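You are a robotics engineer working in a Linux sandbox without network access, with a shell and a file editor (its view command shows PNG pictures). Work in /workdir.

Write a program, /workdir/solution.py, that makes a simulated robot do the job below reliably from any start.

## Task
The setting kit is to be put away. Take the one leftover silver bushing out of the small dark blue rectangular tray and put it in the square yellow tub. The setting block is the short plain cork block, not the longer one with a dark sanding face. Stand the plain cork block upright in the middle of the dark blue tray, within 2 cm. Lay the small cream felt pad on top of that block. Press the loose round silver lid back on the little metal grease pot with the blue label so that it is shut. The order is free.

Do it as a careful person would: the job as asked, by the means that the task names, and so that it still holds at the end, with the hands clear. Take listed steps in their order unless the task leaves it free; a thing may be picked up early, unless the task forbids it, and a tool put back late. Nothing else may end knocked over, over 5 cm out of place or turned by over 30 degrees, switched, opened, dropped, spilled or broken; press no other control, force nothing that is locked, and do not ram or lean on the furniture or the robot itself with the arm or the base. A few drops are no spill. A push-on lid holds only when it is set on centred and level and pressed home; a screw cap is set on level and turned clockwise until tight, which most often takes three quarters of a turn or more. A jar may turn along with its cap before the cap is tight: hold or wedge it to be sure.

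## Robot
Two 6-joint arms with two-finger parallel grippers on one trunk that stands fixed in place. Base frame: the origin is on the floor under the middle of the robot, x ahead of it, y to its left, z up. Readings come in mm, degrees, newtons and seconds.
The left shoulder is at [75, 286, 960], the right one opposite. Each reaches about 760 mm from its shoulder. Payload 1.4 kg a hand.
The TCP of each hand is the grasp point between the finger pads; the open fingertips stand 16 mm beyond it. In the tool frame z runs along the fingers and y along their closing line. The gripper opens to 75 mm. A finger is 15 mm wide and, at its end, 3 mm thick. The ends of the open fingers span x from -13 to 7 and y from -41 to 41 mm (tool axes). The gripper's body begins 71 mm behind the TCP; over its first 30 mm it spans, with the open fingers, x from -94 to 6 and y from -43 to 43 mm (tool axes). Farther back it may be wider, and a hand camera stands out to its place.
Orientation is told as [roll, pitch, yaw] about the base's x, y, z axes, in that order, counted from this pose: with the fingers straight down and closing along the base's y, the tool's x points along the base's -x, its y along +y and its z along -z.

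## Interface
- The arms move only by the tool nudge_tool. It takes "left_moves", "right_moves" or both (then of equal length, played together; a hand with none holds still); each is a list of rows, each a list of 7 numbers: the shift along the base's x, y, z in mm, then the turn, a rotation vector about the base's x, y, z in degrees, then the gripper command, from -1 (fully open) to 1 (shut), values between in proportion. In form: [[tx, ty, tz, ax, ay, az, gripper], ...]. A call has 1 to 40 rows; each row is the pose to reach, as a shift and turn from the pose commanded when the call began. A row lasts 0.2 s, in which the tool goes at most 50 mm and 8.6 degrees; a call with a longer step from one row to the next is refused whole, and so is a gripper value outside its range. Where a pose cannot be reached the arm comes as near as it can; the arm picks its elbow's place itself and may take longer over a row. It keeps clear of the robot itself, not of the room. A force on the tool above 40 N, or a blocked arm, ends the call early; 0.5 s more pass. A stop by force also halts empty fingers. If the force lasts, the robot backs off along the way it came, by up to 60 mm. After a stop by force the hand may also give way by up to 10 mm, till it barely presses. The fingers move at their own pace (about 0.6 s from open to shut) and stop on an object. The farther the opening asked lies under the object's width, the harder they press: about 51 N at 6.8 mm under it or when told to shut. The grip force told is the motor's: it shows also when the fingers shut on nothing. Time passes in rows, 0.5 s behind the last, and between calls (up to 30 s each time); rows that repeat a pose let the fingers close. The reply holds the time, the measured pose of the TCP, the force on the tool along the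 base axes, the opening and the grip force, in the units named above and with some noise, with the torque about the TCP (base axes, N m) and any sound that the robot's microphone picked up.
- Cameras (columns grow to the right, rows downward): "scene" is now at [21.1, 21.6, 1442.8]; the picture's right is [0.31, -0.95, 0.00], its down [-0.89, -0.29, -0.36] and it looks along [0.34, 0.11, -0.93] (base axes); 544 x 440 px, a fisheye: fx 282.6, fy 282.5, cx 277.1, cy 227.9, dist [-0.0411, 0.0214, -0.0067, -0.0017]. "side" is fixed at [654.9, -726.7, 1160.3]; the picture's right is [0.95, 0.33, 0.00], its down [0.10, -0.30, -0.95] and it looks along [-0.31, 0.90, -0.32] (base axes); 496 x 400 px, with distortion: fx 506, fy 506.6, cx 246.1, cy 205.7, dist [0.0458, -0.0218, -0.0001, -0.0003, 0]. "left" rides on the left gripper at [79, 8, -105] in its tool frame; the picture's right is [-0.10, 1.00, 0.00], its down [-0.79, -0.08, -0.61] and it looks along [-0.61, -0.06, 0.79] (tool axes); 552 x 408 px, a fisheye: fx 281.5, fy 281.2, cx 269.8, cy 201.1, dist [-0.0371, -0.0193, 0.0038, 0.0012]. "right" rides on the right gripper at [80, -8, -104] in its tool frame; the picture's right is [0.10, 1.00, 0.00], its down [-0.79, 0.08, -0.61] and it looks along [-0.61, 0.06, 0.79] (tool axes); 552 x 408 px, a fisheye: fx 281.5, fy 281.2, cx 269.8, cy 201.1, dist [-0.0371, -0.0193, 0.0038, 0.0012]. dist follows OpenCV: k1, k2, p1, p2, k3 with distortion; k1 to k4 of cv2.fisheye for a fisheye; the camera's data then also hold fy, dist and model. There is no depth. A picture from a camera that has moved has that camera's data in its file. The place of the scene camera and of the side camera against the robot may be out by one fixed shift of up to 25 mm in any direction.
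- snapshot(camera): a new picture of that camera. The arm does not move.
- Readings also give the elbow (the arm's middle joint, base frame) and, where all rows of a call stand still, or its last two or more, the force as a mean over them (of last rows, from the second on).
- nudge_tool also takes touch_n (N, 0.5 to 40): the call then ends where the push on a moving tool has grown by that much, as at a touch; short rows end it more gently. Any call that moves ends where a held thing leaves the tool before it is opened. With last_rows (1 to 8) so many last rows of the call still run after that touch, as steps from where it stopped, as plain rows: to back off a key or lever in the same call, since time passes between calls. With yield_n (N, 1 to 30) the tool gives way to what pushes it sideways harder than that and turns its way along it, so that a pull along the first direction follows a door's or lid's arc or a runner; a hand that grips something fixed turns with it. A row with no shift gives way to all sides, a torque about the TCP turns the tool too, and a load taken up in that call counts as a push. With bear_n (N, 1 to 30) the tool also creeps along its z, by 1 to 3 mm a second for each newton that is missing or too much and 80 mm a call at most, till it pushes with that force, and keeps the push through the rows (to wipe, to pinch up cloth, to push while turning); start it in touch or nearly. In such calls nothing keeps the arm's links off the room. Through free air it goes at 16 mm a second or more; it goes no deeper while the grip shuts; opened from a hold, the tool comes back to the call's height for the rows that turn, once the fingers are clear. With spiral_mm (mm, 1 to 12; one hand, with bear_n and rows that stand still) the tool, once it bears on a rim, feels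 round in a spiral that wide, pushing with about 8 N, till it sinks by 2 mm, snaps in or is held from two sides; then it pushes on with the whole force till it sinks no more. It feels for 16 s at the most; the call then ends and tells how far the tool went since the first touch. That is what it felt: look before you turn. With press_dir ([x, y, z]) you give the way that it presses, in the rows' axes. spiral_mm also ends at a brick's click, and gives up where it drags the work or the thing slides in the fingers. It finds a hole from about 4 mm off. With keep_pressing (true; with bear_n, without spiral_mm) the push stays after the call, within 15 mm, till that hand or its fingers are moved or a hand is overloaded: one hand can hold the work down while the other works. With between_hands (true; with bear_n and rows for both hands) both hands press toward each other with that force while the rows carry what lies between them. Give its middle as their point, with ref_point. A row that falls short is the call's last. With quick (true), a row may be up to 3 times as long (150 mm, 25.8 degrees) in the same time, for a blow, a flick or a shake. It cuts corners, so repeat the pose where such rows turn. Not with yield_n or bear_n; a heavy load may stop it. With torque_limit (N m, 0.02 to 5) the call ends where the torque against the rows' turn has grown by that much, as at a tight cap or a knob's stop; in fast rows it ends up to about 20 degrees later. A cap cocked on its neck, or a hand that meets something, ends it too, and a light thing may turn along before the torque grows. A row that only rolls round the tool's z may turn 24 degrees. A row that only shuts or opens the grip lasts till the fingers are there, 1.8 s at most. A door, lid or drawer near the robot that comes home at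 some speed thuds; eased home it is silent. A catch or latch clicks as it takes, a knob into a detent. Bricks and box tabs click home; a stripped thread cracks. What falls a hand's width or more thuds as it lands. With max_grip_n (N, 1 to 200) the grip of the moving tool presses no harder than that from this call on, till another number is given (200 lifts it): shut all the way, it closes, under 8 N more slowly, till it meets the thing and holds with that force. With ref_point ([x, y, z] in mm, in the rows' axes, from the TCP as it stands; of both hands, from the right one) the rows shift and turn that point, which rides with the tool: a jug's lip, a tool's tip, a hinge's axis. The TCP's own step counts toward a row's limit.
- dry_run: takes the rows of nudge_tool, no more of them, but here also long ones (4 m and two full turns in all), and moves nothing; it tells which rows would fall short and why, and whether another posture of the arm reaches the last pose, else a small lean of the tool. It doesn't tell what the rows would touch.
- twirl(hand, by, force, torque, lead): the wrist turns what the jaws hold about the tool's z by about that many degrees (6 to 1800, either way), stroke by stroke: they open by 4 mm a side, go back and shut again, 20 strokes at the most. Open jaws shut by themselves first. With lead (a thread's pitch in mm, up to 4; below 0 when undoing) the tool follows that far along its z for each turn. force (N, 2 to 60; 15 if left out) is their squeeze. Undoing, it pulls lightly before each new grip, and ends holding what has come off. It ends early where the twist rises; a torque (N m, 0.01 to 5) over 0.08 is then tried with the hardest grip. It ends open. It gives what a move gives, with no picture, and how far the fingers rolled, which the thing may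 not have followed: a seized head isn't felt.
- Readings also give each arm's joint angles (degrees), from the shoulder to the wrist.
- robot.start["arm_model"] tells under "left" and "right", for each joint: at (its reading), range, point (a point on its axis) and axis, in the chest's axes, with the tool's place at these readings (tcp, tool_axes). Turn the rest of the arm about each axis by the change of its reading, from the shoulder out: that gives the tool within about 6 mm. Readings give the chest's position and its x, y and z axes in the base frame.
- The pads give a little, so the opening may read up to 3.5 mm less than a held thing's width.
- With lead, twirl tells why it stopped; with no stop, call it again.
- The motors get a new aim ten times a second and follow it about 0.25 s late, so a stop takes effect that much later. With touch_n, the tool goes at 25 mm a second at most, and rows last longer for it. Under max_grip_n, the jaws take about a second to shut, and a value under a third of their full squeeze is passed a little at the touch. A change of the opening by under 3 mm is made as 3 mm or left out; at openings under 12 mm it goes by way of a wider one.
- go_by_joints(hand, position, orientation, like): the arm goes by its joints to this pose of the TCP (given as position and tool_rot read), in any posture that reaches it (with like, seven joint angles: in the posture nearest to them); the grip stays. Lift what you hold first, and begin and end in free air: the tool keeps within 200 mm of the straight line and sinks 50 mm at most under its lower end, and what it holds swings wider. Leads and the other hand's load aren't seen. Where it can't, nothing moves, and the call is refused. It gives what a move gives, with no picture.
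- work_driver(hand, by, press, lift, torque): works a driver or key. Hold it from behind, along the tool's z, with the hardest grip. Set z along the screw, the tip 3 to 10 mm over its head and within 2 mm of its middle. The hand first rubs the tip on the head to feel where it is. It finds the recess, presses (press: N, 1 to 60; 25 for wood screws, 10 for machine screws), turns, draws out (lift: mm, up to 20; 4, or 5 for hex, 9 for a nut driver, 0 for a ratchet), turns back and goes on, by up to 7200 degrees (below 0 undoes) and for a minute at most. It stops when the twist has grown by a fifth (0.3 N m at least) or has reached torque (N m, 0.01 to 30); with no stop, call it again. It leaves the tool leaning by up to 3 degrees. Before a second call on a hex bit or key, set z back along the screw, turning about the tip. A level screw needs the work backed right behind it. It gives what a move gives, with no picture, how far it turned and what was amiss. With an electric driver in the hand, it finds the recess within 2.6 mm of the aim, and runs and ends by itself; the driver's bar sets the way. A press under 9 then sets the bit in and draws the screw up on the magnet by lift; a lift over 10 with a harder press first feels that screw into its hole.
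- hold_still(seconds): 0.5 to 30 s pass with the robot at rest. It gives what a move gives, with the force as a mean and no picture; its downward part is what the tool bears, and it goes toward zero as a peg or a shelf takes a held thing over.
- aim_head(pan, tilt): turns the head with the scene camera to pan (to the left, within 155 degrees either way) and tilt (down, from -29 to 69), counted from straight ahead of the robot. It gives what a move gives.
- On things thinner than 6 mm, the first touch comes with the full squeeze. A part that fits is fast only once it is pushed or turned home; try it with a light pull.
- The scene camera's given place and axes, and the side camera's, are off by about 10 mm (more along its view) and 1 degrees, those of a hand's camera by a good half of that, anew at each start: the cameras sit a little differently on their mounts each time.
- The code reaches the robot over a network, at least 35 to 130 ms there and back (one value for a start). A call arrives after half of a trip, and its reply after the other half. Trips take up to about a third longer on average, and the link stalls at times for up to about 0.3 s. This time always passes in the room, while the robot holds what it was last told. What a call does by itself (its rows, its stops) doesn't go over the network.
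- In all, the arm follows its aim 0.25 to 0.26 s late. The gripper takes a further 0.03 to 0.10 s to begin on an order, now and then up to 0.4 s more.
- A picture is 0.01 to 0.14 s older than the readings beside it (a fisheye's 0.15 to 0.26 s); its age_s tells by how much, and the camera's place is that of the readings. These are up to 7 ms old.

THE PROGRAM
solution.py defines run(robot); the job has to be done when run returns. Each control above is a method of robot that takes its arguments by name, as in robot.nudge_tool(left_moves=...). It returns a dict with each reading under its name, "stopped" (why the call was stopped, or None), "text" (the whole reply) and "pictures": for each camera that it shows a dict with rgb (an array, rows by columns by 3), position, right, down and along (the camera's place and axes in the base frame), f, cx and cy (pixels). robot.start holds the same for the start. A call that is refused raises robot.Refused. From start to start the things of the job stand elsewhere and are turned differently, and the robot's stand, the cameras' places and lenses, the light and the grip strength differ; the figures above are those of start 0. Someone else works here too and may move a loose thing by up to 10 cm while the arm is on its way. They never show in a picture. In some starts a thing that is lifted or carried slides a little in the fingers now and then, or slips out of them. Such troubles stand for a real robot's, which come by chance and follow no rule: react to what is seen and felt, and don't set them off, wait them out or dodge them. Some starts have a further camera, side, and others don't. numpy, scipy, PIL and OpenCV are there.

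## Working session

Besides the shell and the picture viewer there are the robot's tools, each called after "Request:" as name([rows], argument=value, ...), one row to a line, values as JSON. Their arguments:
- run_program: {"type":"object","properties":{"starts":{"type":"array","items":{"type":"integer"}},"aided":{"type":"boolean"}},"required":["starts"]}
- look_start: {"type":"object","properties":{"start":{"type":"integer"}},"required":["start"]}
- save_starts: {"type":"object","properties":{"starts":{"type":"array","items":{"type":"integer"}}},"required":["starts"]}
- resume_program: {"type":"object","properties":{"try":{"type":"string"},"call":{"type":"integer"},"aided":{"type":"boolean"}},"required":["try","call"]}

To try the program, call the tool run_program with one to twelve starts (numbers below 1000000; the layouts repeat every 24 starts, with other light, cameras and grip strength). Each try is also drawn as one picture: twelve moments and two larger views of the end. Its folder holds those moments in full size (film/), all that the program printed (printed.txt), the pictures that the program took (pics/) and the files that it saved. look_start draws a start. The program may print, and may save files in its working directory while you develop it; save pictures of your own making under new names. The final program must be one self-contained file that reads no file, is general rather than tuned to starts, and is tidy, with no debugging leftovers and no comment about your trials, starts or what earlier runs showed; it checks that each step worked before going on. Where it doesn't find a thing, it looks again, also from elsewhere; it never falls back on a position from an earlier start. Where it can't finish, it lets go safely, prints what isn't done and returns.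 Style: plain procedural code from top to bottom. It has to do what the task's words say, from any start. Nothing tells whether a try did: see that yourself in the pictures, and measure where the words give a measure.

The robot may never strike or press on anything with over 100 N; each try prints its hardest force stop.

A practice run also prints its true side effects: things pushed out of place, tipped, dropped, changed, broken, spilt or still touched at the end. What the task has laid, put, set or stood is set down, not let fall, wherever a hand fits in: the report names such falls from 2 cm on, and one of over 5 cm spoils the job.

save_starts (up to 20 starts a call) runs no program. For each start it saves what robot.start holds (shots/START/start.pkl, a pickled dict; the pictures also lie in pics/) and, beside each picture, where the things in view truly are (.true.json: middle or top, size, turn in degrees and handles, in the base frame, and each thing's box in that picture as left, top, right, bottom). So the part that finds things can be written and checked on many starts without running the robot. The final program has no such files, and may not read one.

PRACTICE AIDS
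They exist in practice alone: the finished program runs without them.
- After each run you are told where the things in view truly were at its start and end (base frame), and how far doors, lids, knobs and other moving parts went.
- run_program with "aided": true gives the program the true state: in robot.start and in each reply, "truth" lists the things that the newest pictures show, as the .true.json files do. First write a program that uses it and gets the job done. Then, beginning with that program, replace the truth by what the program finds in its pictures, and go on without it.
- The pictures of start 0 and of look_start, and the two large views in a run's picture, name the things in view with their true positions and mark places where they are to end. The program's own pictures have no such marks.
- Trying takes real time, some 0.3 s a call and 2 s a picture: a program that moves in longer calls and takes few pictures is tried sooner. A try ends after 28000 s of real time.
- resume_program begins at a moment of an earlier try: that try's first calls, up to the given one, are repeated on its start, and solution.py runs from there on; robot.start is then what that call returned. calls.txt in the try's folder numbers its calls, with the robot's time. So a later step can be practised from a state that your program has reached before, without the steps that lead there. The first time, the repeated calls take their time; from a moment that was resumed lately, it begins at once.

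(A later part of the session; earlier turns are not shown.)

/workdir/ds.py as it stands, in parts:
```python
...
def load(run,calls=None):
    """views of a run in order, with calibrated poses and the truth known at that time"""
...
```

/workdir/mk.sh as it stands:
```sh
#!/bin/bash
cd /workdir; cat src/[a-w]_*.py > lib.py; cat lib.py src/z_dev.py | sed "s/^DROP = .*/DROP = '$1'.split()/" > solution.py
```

View /tmp/m.png

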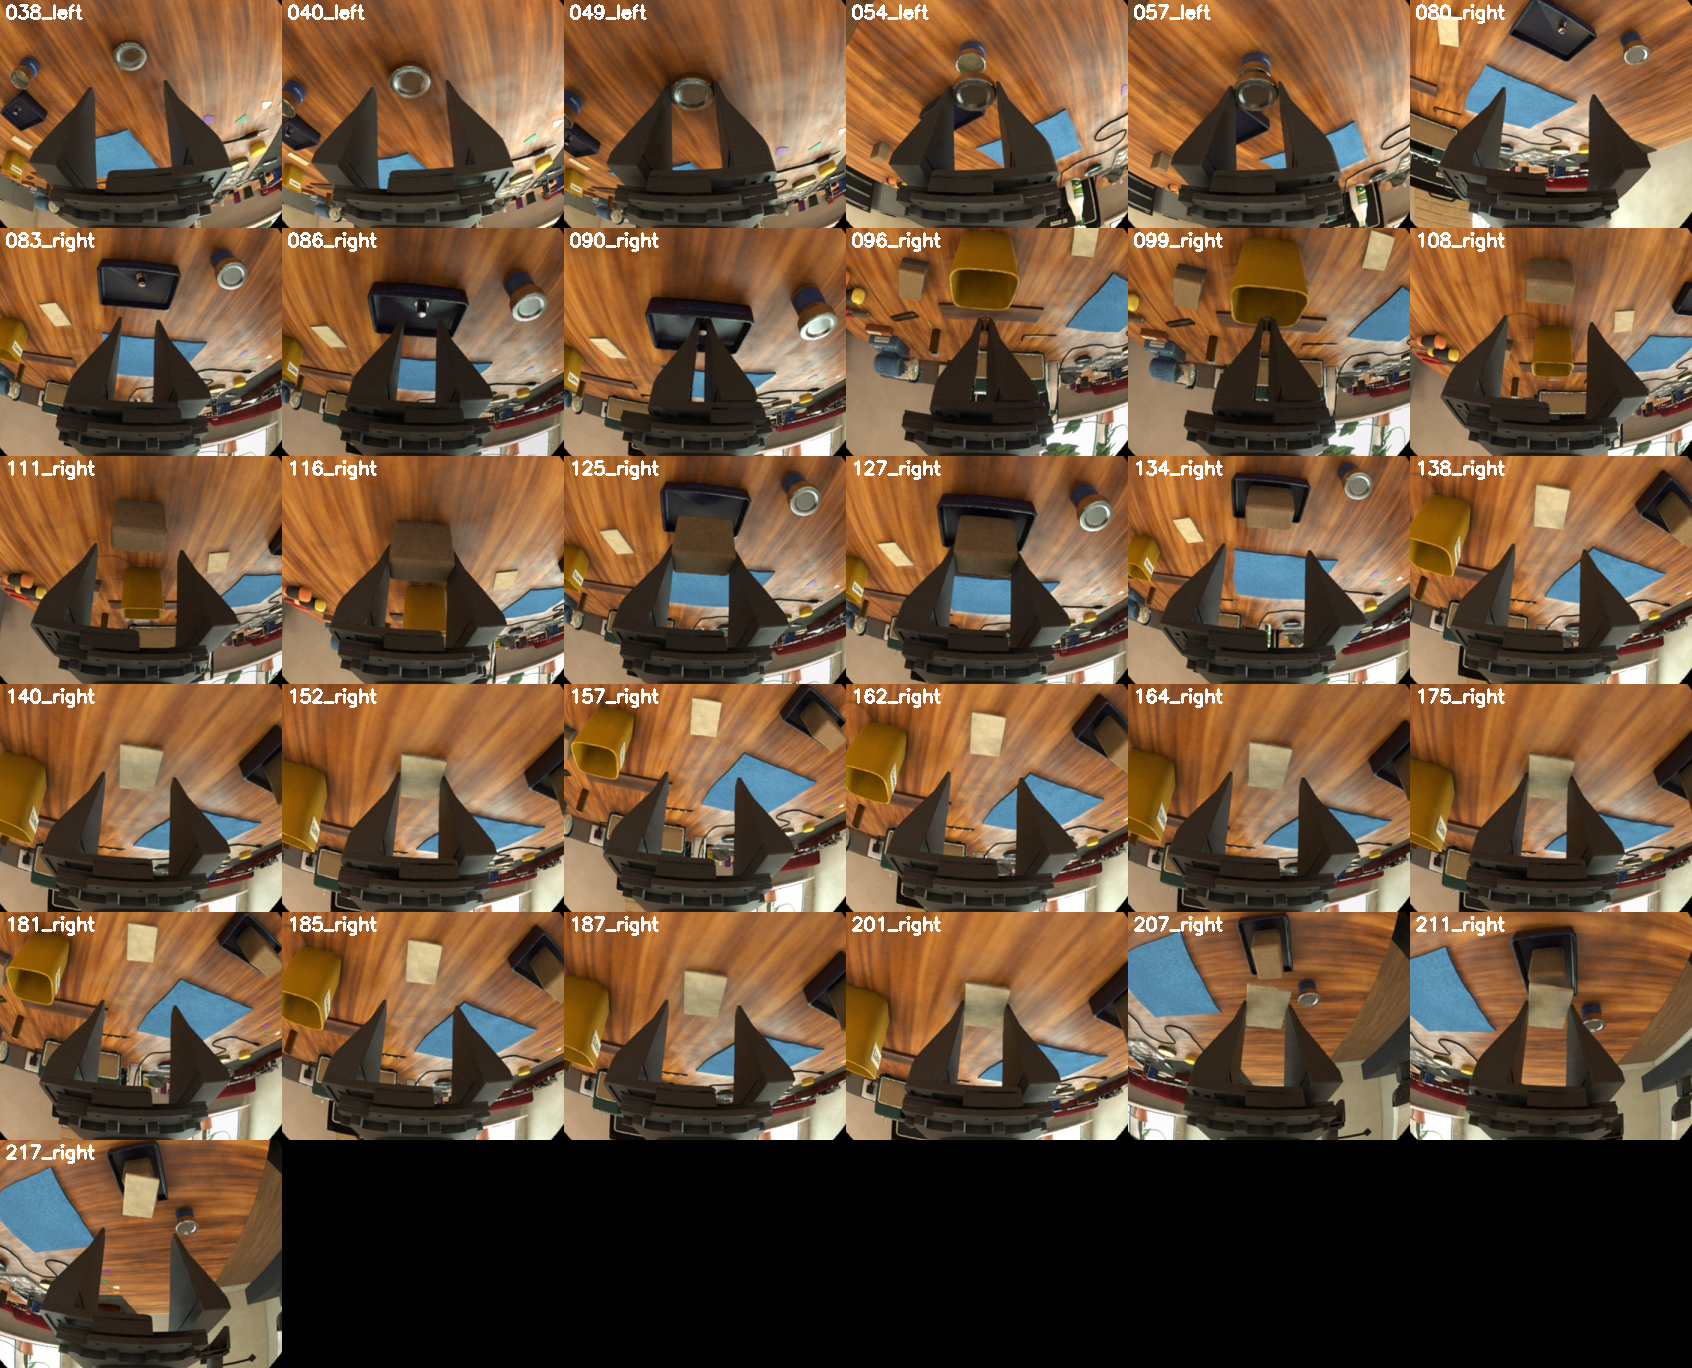

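View /tmp/m2.png

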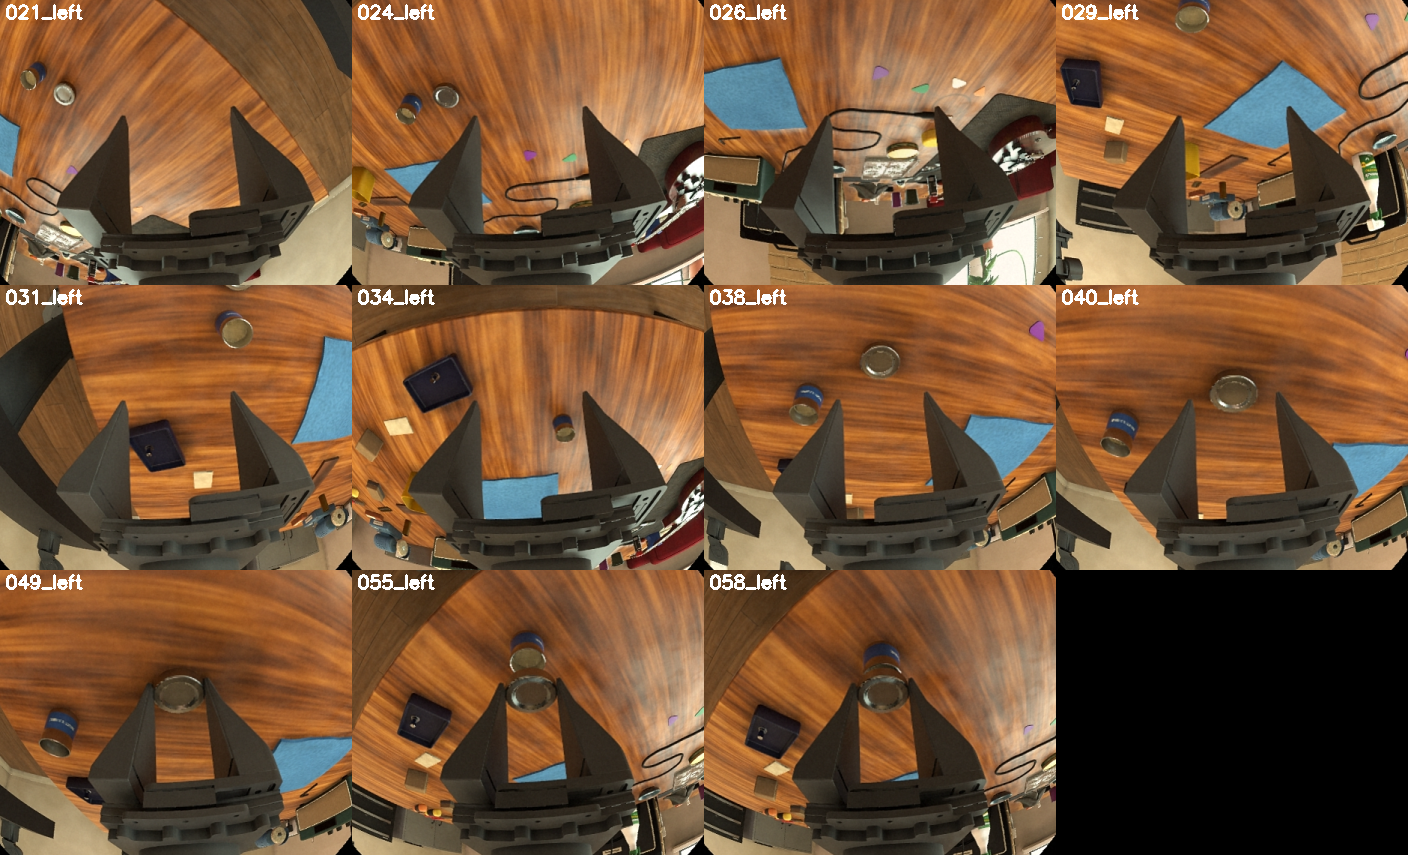

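```bash
cd /workdir && sed -n 108,175p runs/026_start123/calls.txt | cut -c1-140 | paste - - - | column -t -s$'\t'; cat src/z_dev.py; cat t_calls.py; cp solution.py /workdir/final_v1.py; md5sum solution.py
```

```text
# ================================================================ development harness
import pickle, time, traceback
np.set_printoptions(precision=1, suppress=True, linewidth=200)
NM = {'tray': 'bit tray', 'tub': 'parts tub', 'block': 'plain cork block', 'pad': 'felt pad', 'pot': 'grease pot',
      'lid': 'lid', 'bushing': 'tuner bushing', 'sanding block': 'sanding block'}
DEV = {'truth': {}, 'log': [], 'n': 0}
ARMS = []
DROP = [] # DROP


def TRUTH():
    out = {}
    for n, k in NM.items():
        t = DEV['truth'].get(k)
        if t:
            out[n] = upright([*t['centre'][:2], t['foot_top_z'][0]], t['yaw'] + {'block': 90, 'pad': -4.5}.get(n, 0))
    return out


def ERR(arm, goal):
    return step_between(goal, hand_pose(arm)) * [57.3, 57.3, 57.3, 1, 1, 1]


def FORCE(arm):
    return np.array(DEV['log'][-1][2].get(arm['hand'] + '_ft_force'))


def SOUND(arm):
    return [l for l in DEV['log'][-1][2]['text'].split('\n') if not l.startswith(('time', 'left', 'right', 'chest', 'head', 'truth', 'stops so far'))]


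class Proxy:
    def __init__(self, robot):
        self.robot, self.start, self.Refused = robot, robot.start, robot.Refused
        self.keep('start', {}, robot.start)

    def keep(self, name, args, reply):
        for t in reply.get('truth') or []:
            DEV['truth'][t['name']] = t
        light = {k: v for k, v in reply.items() if k != 'pictures'}
        light['pictures'] = {c: {k: v for k, v in p.items() if k != 'rgb'} for c, p in (reply.get('pictures') or {}).items()}
        DEV['log'].append((name, args, light, [(a['load'], a.get('held'), a['opening']) for a in ARMS[::-1]]))
        if reply.get('stopped'):
            print('  STOP', len(DEV['log']) - 1, reply['stopped'])
        if reply.get('heard'):
            print('heard', reply['heard'], len(DEV['log']) - 1, end='; ')

    def __getattr__(self, name):
        def call(**args):
            key = [k for k in args if k.endswith('_moves')]
            load = [a['load'] for a in ARMS if a['load']]
            if key and load and load[0] + '@' in DROP and DEV.get('hover') and DEV['log'][-1][0] == 'snapshot' and DEV['log'][-2][3] == DEV['log'][-1][3] and any(l[0] for l in DEV['log'][-2][3]):
                DROP.remove(load[0] + '@')
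                rows = [[0] * 6 + [0.5 if load[0] == 'bushing' else -0.6]] * 3 + [[0] * 6 + [1.0]] * 8
                reply = dict(self.robot.nudge_tool(**{key[0]: rows}), stopped='emulated slip of ' + load[0])
            elif key and load and load[0] in DROP and np.linalg.norm(args[key[0]][-1][:2]) > 50:
                DROP.remove(load[0])
                rows = args[key[0]]
                cut = int(np.random.default_rng().uniform(0.15, 0.6) * len(rows))
                rows = rows[:cut] + [r[:6] + [0.5 if load[0] == 'bushing' else -0.6] for r in rows[cut:cut + 3]]
                rows += [rows[-1][:6] + [1.0]] * 8
                reply = dict(self.robot.nudge_tool(**{key[0]: rows}), stopped='emulated slip of ' + load[0])
            else:
                reply = getattr(self.robot, name)(**args)
            self.keep(name, args, reply)
            return reply
        return call


_run, _snap, _new_arm, _reach, _press, _look, _take, _put, _grip, _register, _leave = run, snap, new_arm, reach, press, look, take, bring, grip, register, leave
TRACE = []


def T(*a):
    TRACE.append(f"{len(DEV['log']) - 1:4d} " + ' '.join(str(x) for x in a))


def new_arm(*a):
    ARMS.append(_new_arm(*a))
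    return ARMS[-1]


def snap(arm):
    view = _snap(arm)
    view['call'] = len(DEV['log']) - 1
    view['load'], view['held'], view['things'] = arm['load'], arm.get('held'), dict(arm['things'])
    return view


def reach(arm, goal, *a):
    n = len(DEV['log'])
    r = _reach(arm, goal, *a)
    DEV['goal'] = goal
    if len(DEV['log']) > n:
        T('   reach', a, goal[:3, 3].round(), 'calls', len(DEV['log']) - n, 'err', ERR(arm, goal), 'F', FORCE(arm), 'w', arm['width'], SOUND(arm) or '')
    return r


def press(arm, f):
    r = _press(arm, f)
    T('   press', f, 'err', ERR(arm, DEV['goal']), 'F', FORCE(arm), SOUND(arm) or '')
    return r


def grip(arm, o, **k):
    r = _grip(arm, o, **k)
    T('   grip', round(o), 'w', arm['width'], 'err', ERR(arm, DEV['goal']), SOUND(arm) or '')
    return r


def look(arm, *w):
    before = dict(arm['things'])
    r = _look(arm, *w)
    T('   look', w, sorted(r), {n: step_between(before[n], p)[3:] for n, p in arm['things'].items() if n in before and np.abs(before[n] - p).max() > 2} or '')
    return r


def register(arm, view):
    shot = _register(arm, view)
    shot.update({k: view[k] for k in ('call', 'width', 'tool', 'load', 'held', 'things')})
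    if not shot['matched'] and arm['chart']['joined']:
        T('   unmatched')
    if view['load']:
        local = dict(view, pose=arm["mount"])
        held = coarse_fit(local, arm["load"], arm["held"], grid(6, 1)[:, [0, 2, 1]], [0])
        r = fine_fit(local, arm["load"], held, [0.3, 8, 0.3, 4, 0.5, 4])
        T('   load', step_between(arm['held'], r['pose']) * [57, 57, 57, 1, 1, 1], 'support %.2f shown %.2f miss %.2f' % (r['support'], r['shown'], r['miss']))
    return shot


_lower = lower


def lower(arm, name, goal):
    r = _lower(arm, name, goal)
    if not r:
        print('lower failed', name, len(DEV['log']), end='; ')
    return r


def leave(arm, name):
    r = _leave(arm, name)
    T('LEFT', name, r)
    if not r:
        print('leave failed', name, len(DEV['log']), end='; ')
    return r


_look_round = look_round


def look_round(arm, name, place):
    T('ROUND', name, place)
    r = _look_round(arm, name, place)
    print('round', name, r, len(DEV['log']), end='; ')
    return r


def take(arm, name, held):
    T('TAKE', name, arm['hand'])
    r = _take(arm, name, held)
    if not r:
        print('take failed', name, len(DEV['log']), end='; ')
    return r


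def bring(arm, name, spot):
    T('PUT', name)
    DEV['hover'] = True
    r = _put(arm, name, spot)
    DEV['hover'] = False
    if r is None:
        print('put failed', name, len(DEV['log']), end='; ')
    return r


def run(robot):
    t0 = time.process_time()
    try:
        _run(Proxy(robot))
    except Exception:
        traceback.print_exc(file=__import__('sys').stdout)
    views = {a['hand']: {'mount': a['mount'], 'views': [{k: v[k] for k in ('pose', 'call', 'width', 'tool', 'joints', 'load', 'held', 'things')} for v in a['chart']['shots'] if v['hand'] == a['hand']]} for a in ARMS}
    pickle.dump({'log': DEV['log'], 'views': views}, open('log.pkl', 'wb'))
    open('trace.txt', 'w').write('\n'.join(TRACE) + '\n')
    print('calls', len(DEV['log']), 'pictures', len(ARMS[0]['chart']['shots']), 'cpu', round(time.process_time() - t0), 'MB', __import__('resource').getrusage(0).ru_maxrss // 1024, 'snap', sum('snap' in l[2]['text'].replace('snapshot', '') for l in DEV['log']))
import sys,pickle,numpy as np
np.set_printoptions(precision=1,suppress=True,linewidth=200)
d=pickle.load(open(f'runs/{sys.argv[1]}/log.pkl','rb'))['log']
for i in range(int(sys.argv[2]),int(sys.argv[3])+1):
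    name,args,r,_=d[i]
    key=[k for k in args if k.endswith('_moves')]
    if not key: print(i,name); continue
    h=key[0].split('_')[0]
    extra=[l[:330] for l in r['text'].split('\n') if not l.startswith(('time','left_','right_','left joints','right joints','chest','head','truth','stops so far'))]
    print(i,h,'t',r['time'],'rows',len(args[key[0]]),np.array(args[key[0]][-1]),'pos',r[h+'_position'],'rot',r[h+'_tool_rot'],'J',np.array(r[h+'_joint angles']),'F',r[h+'_ft_force'],extra or '')
e9efc7386d08e24b753b65cfa50dbee1  solution.pybash: column: command not found
```

```bash
cd /workdir && sed -n 112,170p runs/026_start123/calls.txt | cut -c1-160 | tr '\n' ';'; echo; grep -h -A22 "TAKE pad" runs/023_start8[2-5]/trace.txt | cut -c1-170 | grep -v "look\|PUT" | head -50
```

```text
112 239.7 s snapshot;113 242.0 s nudge_tool;114 242.1 s snapshot;115 245.0 s nudge_tool;116 246.6 s nudge_tool;117 248.1 s nudge_tool;118 250.3 s nudge_tool;119 251.8 s nudge_tool;120 253.4 s nudge_tool;121 255.4 s nudge_tool;122 257.5 s nudge_tool;123 260.5 s nudge_tool;124 260.6 s snapshot;125 263.8 s nudge_tool;126 266.9 s nudge_tool;127 268.8 s nudge_tool;128 271.0 s nudge_tool;129 271.1 s snapshot;130 274.3 s nudge_tool;131 276.6 s nudge_tool;132 278.4 s nudge_tool;133 278.6 s snapshot;134 280.9 s nudge_tool;135 281.0 s snapshot;136 283.6 s nudge_tool;137 285.2 s nudge_tool;138 287.3 s nudge_tool;139 288.9 s nudge_tool;140 290.6 s nudge_tool;141 292.4 s nudge_tool;142 294.4 s nudge_tool;143 296.5 s nudge_tool;144 299.5 s nudge_tool;145 299.6 s snapshot;146 304.1 s nudge_tool;147 306.0 s nudge_tool;148 309.4 s nudge_tool;149 311.7 s nudge_tool;150 311.8 s snapshot;151 314.9 s nudge_tool;152 317.3 s nudge_tool;153 319.2 s nudge_tool;154 319.3 s snapshot;155 321.8 s nudge_tool;156 321.9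 s snapshot;157 324.2 s nudge_tool;158 326.1 s nudge_tool;159 327.5 s nudge_tool;160 329.0 s nudge_tool;161 330.6 s nudge_tool;162 333.3 s nudge_tool;163 334.7 s nudge_tool;164 336.6 s nudge_tool;165 338.6 s nudge_tool;166 340.6 s nudge_tool;167 343.7 s nudge_tool;168 343.8 s snapshot;169 346.8 s nudge_tool;170 349.9 s nudge_tool;
 113 TAKE pad right
 114    reach (10,) [296. -30. 882.] calls 1 err [ 0.2 -0.2  0.  -0.1  0.3 -0.5] F [ 0.1 -0.6 -2.5] w 58.1 
 116    reach (4.0,) [ 466. -217.  837.] calls 1 err [-0.2 -0.   0.1 -0.2  0.3 -0.1] F [0.7 0.9 1.7] w 58.1 
 120    reach (2,) [ 466. -218.  790.] calls 3 err [ 0.1  0.   0.   0.1 -0.4 -0.8] F [-1.6  0.9 -1.9] w 58.1 
 123    reach (2, 8) [ 466. -219.  785.] calls 2 err [-0.3 -0.2  0.   0.7  0.3 -0.4] F [-0.2  0.3  1. ] w 58.1 
 127    reach (1.0, 6, 4) [ 466. -219.  780.] calls 4 err [-0.2  0.1 -0.   0.6 -0.2 -0.5] F [ 2.   0.6 -0.2] w 58.1 
 128    reach (1.0, 6, 1) [ 466. -219.  776.] calls 1 err [-0.2  0.1 -0.  -0.7 -0.5  2.3] F [3.9 0.8 3. ] w 58.1 
 129    press 5 err [-0.1  0.2  0.1 -1.2  0.2  1.8] F [-1.4 -0.8  4.6] 
 130    press 1.5 err [-0.2  0.1  0.1 -0.8 -0.2  2.3] F [1.5 0.8 2. ] 
 131    grip 0 w 35.1 err [-0.1 -0.1  0.1 -0.4  0.1  2.1] 
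 133    reach (8, 12) [ 466. -219.  808.] calls 1 err [-0.2  0.5  0.2 -1.7  0.9 -1.9] F [-0.3 -0.4 -2.9] w 35.1 
 134    reach (10,) [ 464. -218.  883.] calls 1 err [ 0.   0.  -0.1  0.5 -0.8 -0.3] F [-1.   0.4 -2.4] w 35.1 
 136    load [-0.  -0.1 -0.   0.2 -0.3 -0.6] support 0.80 shown 0.65 miss 0.33
 139    reach (2, 12) [296. -29. 846.] calls 3 err [ 0.1 -0.1  0.2  0.5  0.6 -1.4] F [-0.4  0.3 -1.2] w 35.1 
 140    load [-0.1  0.3 -0.   1.1 -0.6 -2.2] support 0.81 shown 0.63 miss 0.24
 141    reach (1.0, 6, 1) [297. -29. 830.] calls 1 err [-0.1  0.   0.  -1.6 -0.7  0.9] F [-0.7  0.6  3.2] w 35.1 
 142    press 5 err [-0.2 -0.  -0.  -2.  -0.7  0.5] F [-1.2 -0.6  3.6] 
--
 114 TAKE pad right
 116    reach (4.0,) [ 403. -273.  837.] calls 1 err [ 0.1  0.1  0.1 -0.5  1.  -0.4] F [-0.7 -0.2  2.8] w 57.0 
 118    reach (2,) [ 404. -274.  790.] calls 1 err [ 0.   0.3  0.   0.3  0.7 -1.4] F [-0.4  1.1  3. ] w 57.0 
 120    reach (2, 8) [ 403. -275.  785.] calls 1 err [-0.   0.2  0.2 -0.4  0.5 -0.6] F [-0.3 -0.1  2.4] w 57.0 
 124    reach (1.0, 6, 4) [ 403. -275.  780.] calls 4 err [-0.1 -0.   0.  -0.2  0.4 -0.6] F [-1.4 -0.5 -0.7] w 57.0 
 125    reach (1.0, 6, 1) [ 403. -275.  776.] calls 1 err [-0.  -0.5 -0.1  2.  -0.4  2.4] F [-0.5  0.4  2.1] w 57.0 
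 126    press 5 err [ 0.  -0.5 -0.1  1.8 -0.1  2. ] F [ 1.2 -0.7  4.8] 
 127    press 1.5 err [-0.  -0.4  0.1  2.1  0.7  2.3] F [-1.1 -0.3  2.1] 
 128    grip 0 w 34.8 err [-0.  -0.4  0.1  1.8  0.8  2.3] 
 130    reach (8, 12) [ 405. -275.  808.] calls 1 err [-0.1  0.1 -0.1 -0.7 -0.7 -2.3] F [ 0.   1.2 -1.6] w 34.8 
 131    reach (10,) [ 404. -276.  866.] calls 1 err [-0.   0.2 -0.1  0.9 -0.3 -0.1] F [ 0.5 -0.5 -3.1] w 34.8 
 133    reach (4.0,) [339. -85. 891.] calls 1 err [-0.1  0.2 -0.1 -0.7  0.3  1.5] F [ 0.7  0.5 -0.1] w 34.8 
 134    load [-0.1 -0.9 -0.1 -0.9 -0.5  0.2] support 0.89 shown 0.70 miss 0.30
 135    reach (2, 12) [338. -86. 846.] calls 1 err [ 0.2  0.5  0.  -0.6 -1.1 -1. ] F [-2.3 -0.3  2.3] w 34.8 
 136    load [-0.1 -0.9 -0.1 -0.5 -0.8 -0.6] support 0.92 shown 0.69 miss 0.31
 137    reach (1.0, 6, 1) [338. -88. 830.] calls 1 err [-0.2  0.2  0.3 -1.5  1.   1.7] F [-2.2 -2.2  1.6] w 34.5 
 138    press 5 err [-0.3  0.3  0.2 -1.9  1.3  1.3] F [-0.6 -2.5  3.6] 
--
 114 TAKE pad right
 116    reach (4.0,) [ 504. -127.  837.] calls 1 err [-0.2 -0.1 -0.1  1.2 -0.3  1.7] F [-0.3 -0.2  1.9] w 58.1 
 118    reach (2,) [ 503. -126.  790.] calls 1 err [ 0.1 -0.2 -0.3  0.8  0.4  0.4] F [ 0.5 -1.4  1.6] w 58.1 
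 120    reach (2, 8) [ 502. -125.  785.] calls 1 err [-0.1  0.2  0.1 -0.5  0.1 -0.4] F [-0.2  0.1  1.9] w 58.1 
 123    reach (1.0, 6, 4) [ 502. -125.  780.] calls 3 err [ 0.1  0.   0.1 -0.1  0.3 -0.9] F [-2.1 -1.8 -0.1] w 58.1 
 124    reach (1.0, 6, 1) [ 502. -125.  776.] calls 1 err [ 0.1 -0.2  0.1  0.5  1.1  2.6] F [-2.8 -1.2  2.8] w 58.1 
 125    press 5 err [ 0.1 -0.   0.2  0.2  1.3  1.8] F [-0.4 -1.7  4. ] 
 126    press 1.5 err [-0.  -0.   0.1  0.4  0.3  2.6] F [-3.7 -1.5  1.3] 
 127    grip 0 w 34.9 err [ 0.1 -0.   0.1  0.2  0.1  2.7] 
 129    reach (8, 12) [ 503. -125.  809.] calls 1 err [-0.2  0.4  0.  -0.8  0.4 -5. ] F [ 1.  -0.3 -3. ] w 34.9 
 130    reach (10,) [ 502. -125.  867.] calls 1 err [-0.1  0.2  0.2  0.3 -0.2 -0.8] F [-0.1 -0.4 -2. ] w 34.7 
 132    reach (4.0,) [481.  30. 892.] calls 1 err [-0.3  0.3 -0.3 -0.  -1.  -1.9] F [-3.7 -2.3  0.2] w 34.7 
 133    load [-0.   1.7 -0.1  0.9 -0.5  1.9] support 0.81 shown 0.76 miss 0.30
 137    reach (2, 12) [482.  31. 847.] calls 4 err [ 0.   0.2  0.  -0.9 -0.3 -1.6] F [ 1.3  0.2 -1.4] w 34.7 
```

```bash
cd /workdir && python - <<'E'
import cv2,numpy as np,json
out=[]
for n in (152,175,201):
    i=cv2.resize(cv2.imread(f'runs/026_start123/pics/{n}_right.png')[110:250,200:350],None,fx=3.5,fy=3.5,interpolation=cv2.INTER_CUBIC)
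    i=np.uint8(255*(i/255.)**0.7)
    cv2.putText(i,str(n),(5,18),0,0.6,(255,255,255),2); out.append(i)
    print(n, json.load(open(f'runs/026_start123/pics/{n}_right.json'))['position'])
cv2.imwrite('/tmp/m.png',np.hstack(out))
E
./mk.sh; md5sum lib.py solution.py
```

```text
152 [463.7, -196.0, 850.9]
175 [465.8, -193.9, 851.0]
201 [467.3, -196.8, 851.8]
e9efc7386d08e24b753b65cfa50dbee1  lib.py
60638cd550a58349467c146998b171f8  solution.py
```

View /tmp/m.png

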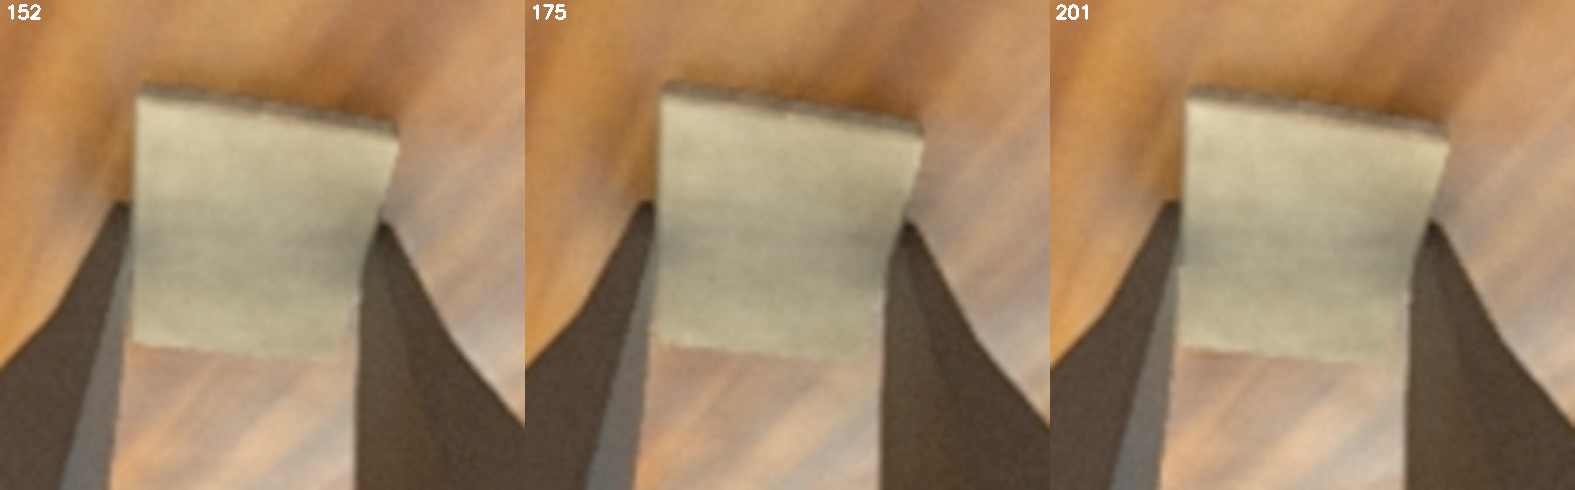

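Request:
run_program(starts=[123], aided=true)

```text
start 123: the program ran to its end; ended at 343 s after 167 calls; force stops 0; side effects: none; picture: runs/027_start123/film.png
truly, at the start (base frame, mm): tuner bushing middle [473.0, -27.0, 775.0], turned -24.0 degrees; parts tub middle [621.0, -272.0, 795.0], turned 179.0 degrees; plain cork block middle [479.0, -281.0, 782.0], turned 175.0 degrees; bit tray middle [485.0, -30.0, 769.0], turned -86.0 degrees; felt pad middle [568.0, -153.0, 762.0], turned -158.0 degrees; grease pot middle [426.0, 56.0, 776.0], turned 150.0 degrees; lid middle [470.0, 180.0, 765.0], turned -90.0 degrees
truly, at the end (base frame, mm): tuner bushing middle [633.0, -273.0, 771.0], turned -39.0 degrees; parts tub middle [621.0, -272.0, 795.0], turned 179.0 degrees; plain cork block middle [488.0, -29.0, 790.0], turned -179.0 degrees; bit tray middle [485.0, -30.0, 769.0], turned -86.0 degrees; felt pad middle [490.0, -29.0, 815.0], turned -103.0 degrees; grease pot middle [424.0, 54.0, 776.0], turned 151.0 degrees; lid middle [424.0, 54.0, 792.0], turned -106.0 degrees; guitar pick middle [631.0, 258.0, 761.0], turned 60.0 degrees; sanding block middle [670.0, -380.0, 773.0], turned -20.0 degrees; guitar pick middle [659.0, 328.0, 761.0], turned 10.0 degrees; cross screwdriver middle [650.0, -610.0, 775.0], turned -82.0 degrees
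heard snap 51; round bushing True 58; round pad True 117; take failed pad 117;   STOP 134 stopped in row 7 (right hand): the held thing left the tool; the commanded pose is now the measured one
put failed pad 135; round pad True 139; calls 168 pictures 42 cpu 39 MB 310 snap 1
```

```bash
cd /workdir && cp final_v1.py solution.py && awk '$1>=108' runs/027_start123/trace.txt | cut -c1-210; grep -l "STOP.*held thing left" runs/0*/printed.txt
```

```text
 110    reach (4.0,) [ 565. -157.  837.] calls 2 err [ 0.2  0.1  0.1  0.7 -1.3 -0.4] F [-2.5  0.4  1.2] w 58.0 
 111    look ('pad',) ['block', 'tray', 'tub'] 
 111 ROUND pad [ 569.5 -155.2  760. ]
 112    reach (10,) [ 566. -158.  882.] calls 1 err [-0.1  0.4  0.   0.8  0.7 -2.5] F [ 1.   0.3 -1.5] w 58.0 
 114    look ('pad',) ['block', 'sanding block', 'tray', 'tub'] 
 116    look ('pad',) ['block', 'lid', 'pad', 'sanding block', 'tray', 'tub'] {'pad': array([-79. , -12.9,  -0. ])}
 116 TAKE pad right
 119    reach (4.0,) [ 486. -170.  837.] calls 2 err [-0.2  0.6  0.2 -2.  -0.1 -3.1] F [-0.7 -0.7 -1. ] w 58.0 
 120    look ('pad',) ['block', 'lid', 'pad', 'sanding block', 'tray', 'tub'] 
 121    reach (2,) [ 486. -170.  790.] calls 1 err [ 0.1  0.1 -0.   0.6  0.4  0.1] F [0.5 0.7 1.2] w 58.0 
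 122    look ('pad',) ['block', 'pad', 'tray', 'tub'] {'tub': array([ 0.4, -2.3,  0. ])}
 123    reach (2, 8) [ 484. -170.  785.] calls 1 err [ 0.   0.2 -0.  -0.2  0.3  0.2] F [ 1.7 -0.8  1.9] w 58.0 
 127    reach (1.0, 6, 4) [ 484. -170.  780.] calls 4 err [-0.1  0.5 -0.  -1.7 -0.5 -0.9] F [-0.1 -0.5 -0.6] w 58.0 
 128    reach (1.0, 6, 1) [ 484. -170.  776.] calls 1 err [-0.2  0.3 -0.1 -1.4 -0.6  2.7] F [-1.6 -0.7  3.3] w 58.0 
 129    press 5 err [-0.3  0.4 -0.  -2.  -0.9  2.3] F [-1.9 -2.6  4.8] 
 130    press 1.5 err [-0.2  0.3 -0.1 -1.7 -1.   2.6] F [ 0.3 -0.2  2. ] 
 131    grip 0 w 34.6 err [-0.3  0.4 -0.1 -2.1 -1.1  2.6] 
 132    look () ['pad', 'tray'] 
 133    reach (8, 12) [ 482. -171.  808.] calls 1 err [-0.1  0.2  0.1 -0.3 -0.4 -3.3] F [ 0.1 -0.7 -3.2] w 34.6 
 133 PUT pad
 134    reach (10,) [ 482. -171.  867.] calls 1 err [-0.   0.1 -0.2  1.6 -0.2  0.9] F [-4.3 -2.  -0.2] w 18.2 ['stopped in row 7 (right hand): the held thing left the tool; the commanded pose is now the measure
 135    grip 61 w 61.1 err [-0.   0.1 -0.2  1.6  0.   1.1] 
 136    reach (8, 15, 3) [ 484. -171.  890.] calls 1 err [-0.1  0.4 -0.  -0.1 -0.2 -3.2] F [-0.2 -0.8 -2.5] w 61.1 
 136 ROUND pad [ 483.7 -171.6  867.6]
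 138    look ('pad',) ['block', 'lid', 'pad', 'sanding block', 'tray', 'tub'] {'tub': array([-1.7,  3.2,  0. ])}
 138 TAKE pad right
 140    reach (4.0,) [ 488. -168.  837.] calls 1 err [-0.1  0.1 -0.1  0.   0.   0.5] F [ 0.3 -0.4  0.9] w 58.2 
 141    look ('pad',) ['block', 'lid', 'pad', 'sanding block', 'tray', 'tub'] 
 142    reach (2,) [ 488. -168.  790.] calls 1 err [-0.   0.   0.3 -0.5  0.6 -1.4] F [-1.8 -0.9  2.6] w 58.2 
 143    look ('pad',) ['block', 'pad', 'tray', 'tub'] 
 146    reach (2, 8) [ 486. -168.  785.] calls 3 err [-0.1  0.1  0.  -0.2 -0.2  0.1] F [-1.3 -0.9 -1.2] w 58.2 
 148    reach (1.0, 6, 4) [ 486. -168.  780.] calls 2 err [ 0.1 -0.1  0.1  0.5  0.1  0.6] F [-0.6 -0.9  1.3] w 58.2 
 149    reach (1.0, 6, 1) [ 486. -168.  776.] calls 1 err [ 0.  -0.2  0.  -0.9 -0.1  2.5] F [-1.2 -0.9  3.8] w 58.0 
 150    press 5 err [-0.1 -0.1 -0.  -1.  -0.5  2.2] F [2.2 1.1 6.1] 
 151    press 1.5 err [-0.1 -0.2 -0.  -0.7 -0.3  2.6] F [-1.3 -0.8  1.8] 
 152    grip 0 w 34.6 err [-0.1 -0.1 -0.  -0.8 -0.5  2.5] 
 153    look () ['tray'] 
 154    reach (8, 12) [ 486. -169.  808.] calls 1 err [-0.1  0.3 -0.  -0.5 -0.5 -2.6] F [-1.5  0.4 -2.5] w 34.6 
 154 PUT pad
 155    reach (10,) [ 485. -169.  867.] calls 1 err [ 0.1 -0.2 -0.1  1.  -0.   1.2] F [ 3.6  1.1 -2.4] w 34.6 
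 157    reach (4.0,) [483. -38. 891.] calls 1 err [-0.  -0.   0.   0.2  0.3  1. ] F [-5.6 -2.2 -1.7] w 34.6 
 158    load [-0.1 -2.8  0.  -1.9  0.1  2.7] support 0.97 shown 0.68 miss 0.28
 158    look ('block',) ['block', 'lid', 'tray'] 
 159    reach (2, 12) [484. -38. 846.] calls 1 err [-0.   0.  -0.1  0.   0.4  0.4] F [-2.  -1.3  0.4] w 34.6 
 160    load [-0.1 -2.4  0.  -1.6  0.1  2.3] support 0.93 shown 0.67 miss 0.27
 160    look ('block',) ['block', 'lid', 'tray'] 
 161    reach (1.0, 6, 1) [484. -39. 830.] calls 1 err [ 0.4 -0.1  0.3 -0.4  0.6  1.7] F [0.5 0.3 0.2] w 34.6 
 162    press 5 err [ 0.4 -0.1  0.2 -1.1  0.3  1.1] F [-2.5 -1.7  3.6] 
 163    press 1.5 err [ 0.3 -0.2  0.3 -1.1  0.9  1.4] F [-1.6 -2.4  2.4] 
 164    grip 58 w 57.7 err [ 0.4 -0.3  0.4 -0.7  1.7  1.5] 
 165    reach (8, 15, 3) [483. -37. 890.] calls 1 err [-0.3  0.2 -0.1  0.1 -0.9 -3.1] F [ 0.1  0.4 -2. ] w 57.7 
 166    look ('pad',) ['lid', 'pad', 'tray'] {'pad': array([6.5, 1.3, 0. ])}
 166 LEFT pad True
runs/008_start3/printed.txt
runs/017_start51/printed.txt
runs/022_start78/printed.txt
runs/027_start123/printed.txt
```

```bash
cd /workdir && md5sum solution.py runs/026_start123/solution.py runs/024_start100/solution.py; for d in runs/024_* runs/025_* runs/026_*; do echo "${d##*_}: left $(ls $d/pics/*_left.png | wc -l) right $(ls $d/pics/*_right.png | wc -l) other calls: $(grep -v 'nudge_tool\|snapshot' $d/calls.txt | awk '{print $4}' | sort | uniq -c | tr '\n' ' ')"; done
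```

```text
e9efc7386d08e24b753b65cfa50dbee1  solution.py
e9efc7386d08e24b753b65cfa50dbee1  runs/026_start123/solution.py
e9efc7386d08e24b753b65cfa50dbee1  runs/024_start100/solution.py
start100: left 18 right 18 other calls: 
start101: left 12 right 25 other calls: 
start102: left 13 right 24 other calls: 
start103: left 12 right 26 other calls:       3 hold_still 
start104: left 13 right 25 other calls: 
start105: left 12 right 24 other calls: 
start106: left 12 right 25 other calls: 
start107: left 12 right 24 other calls: 
start108: left 13 right 24 other calls: 
start109: left 12 right 24 other calls: 
start110: left 12 right 25 other calls: 
start111: left 12 right 24 other calls: 
start112: left 13 right 24 other calls: 
start113: left 12 right 24 other calls: 
start114: left 12 right 27 other calls: 
start115: left 12 right 24 other calls: 
start116: left 12 right 25 other calls: 
start117: left 12 right 24 other calls: 
start118: left 12 right 25 other calls: 
start119: left 12 right 26 other calls: 
start120: left 18 right 19 other calls: 
start121: left 12 right 24 other calls: 
start122: left 12 right 24 other calls: 
start123: left 12 right 33 other calls: 
```

```bash
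cd /workdir && python - <<'E'
import glob,cv2,numpy as np
rows=[]
for run in ('025_start114','026_start119'):
    fs=[f for f in sorted(glob.glob(f'runs/{run}/pics/*.png')) if not f.split('/')[-1].startswith('000')][12:]
    out=[]
    for f in fs:
        i=cv2.resize(cv2.imread(f)[20:330,80:470],(190,151),interpolation=cv2.INTER_AREA)
        cv2.putText(i,run[-3:]+' '+f.split('/')[-1][:-4],(3,14),0,0.45,(255,255,255),1); out.append(i)
    while len(out)%9: out.append(np.zeros_like(out[0]))
    rows+=[np.hstack(out[i:i+9]) for i in range(0,len(out),9)]
cv2.imwrite('/tmp/m.png',np.vstack(rows))
E
python -c "import ast;ast.parse(open('solution.py').read())"
```

```text
(no output)
```

View /tmp/m.png

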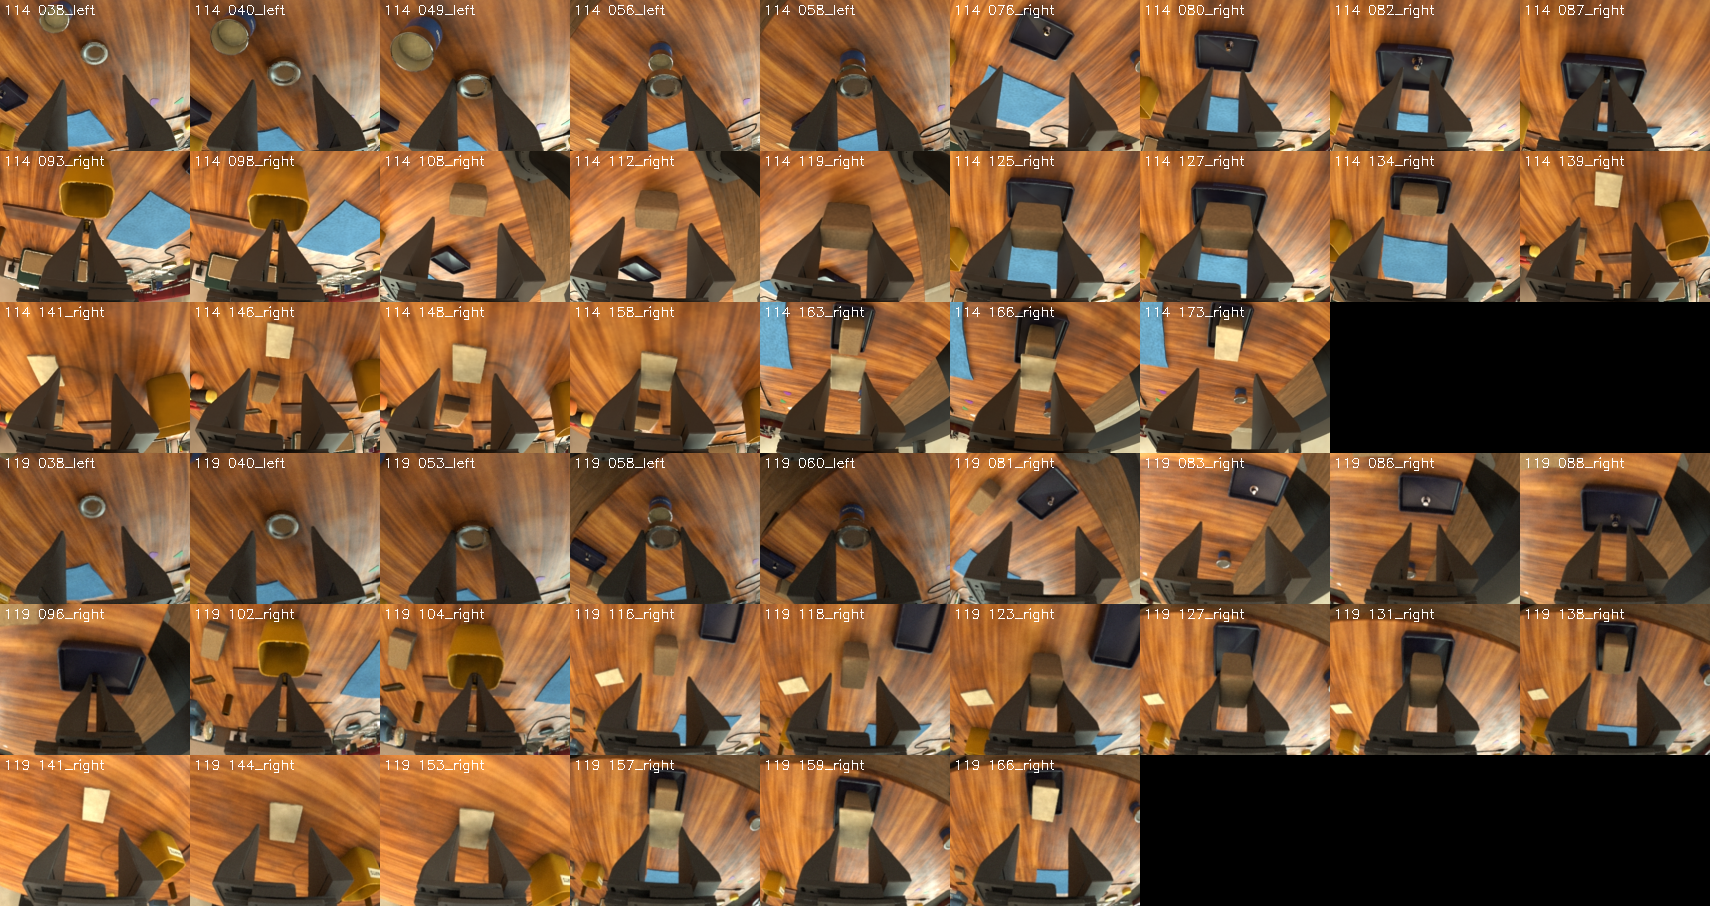

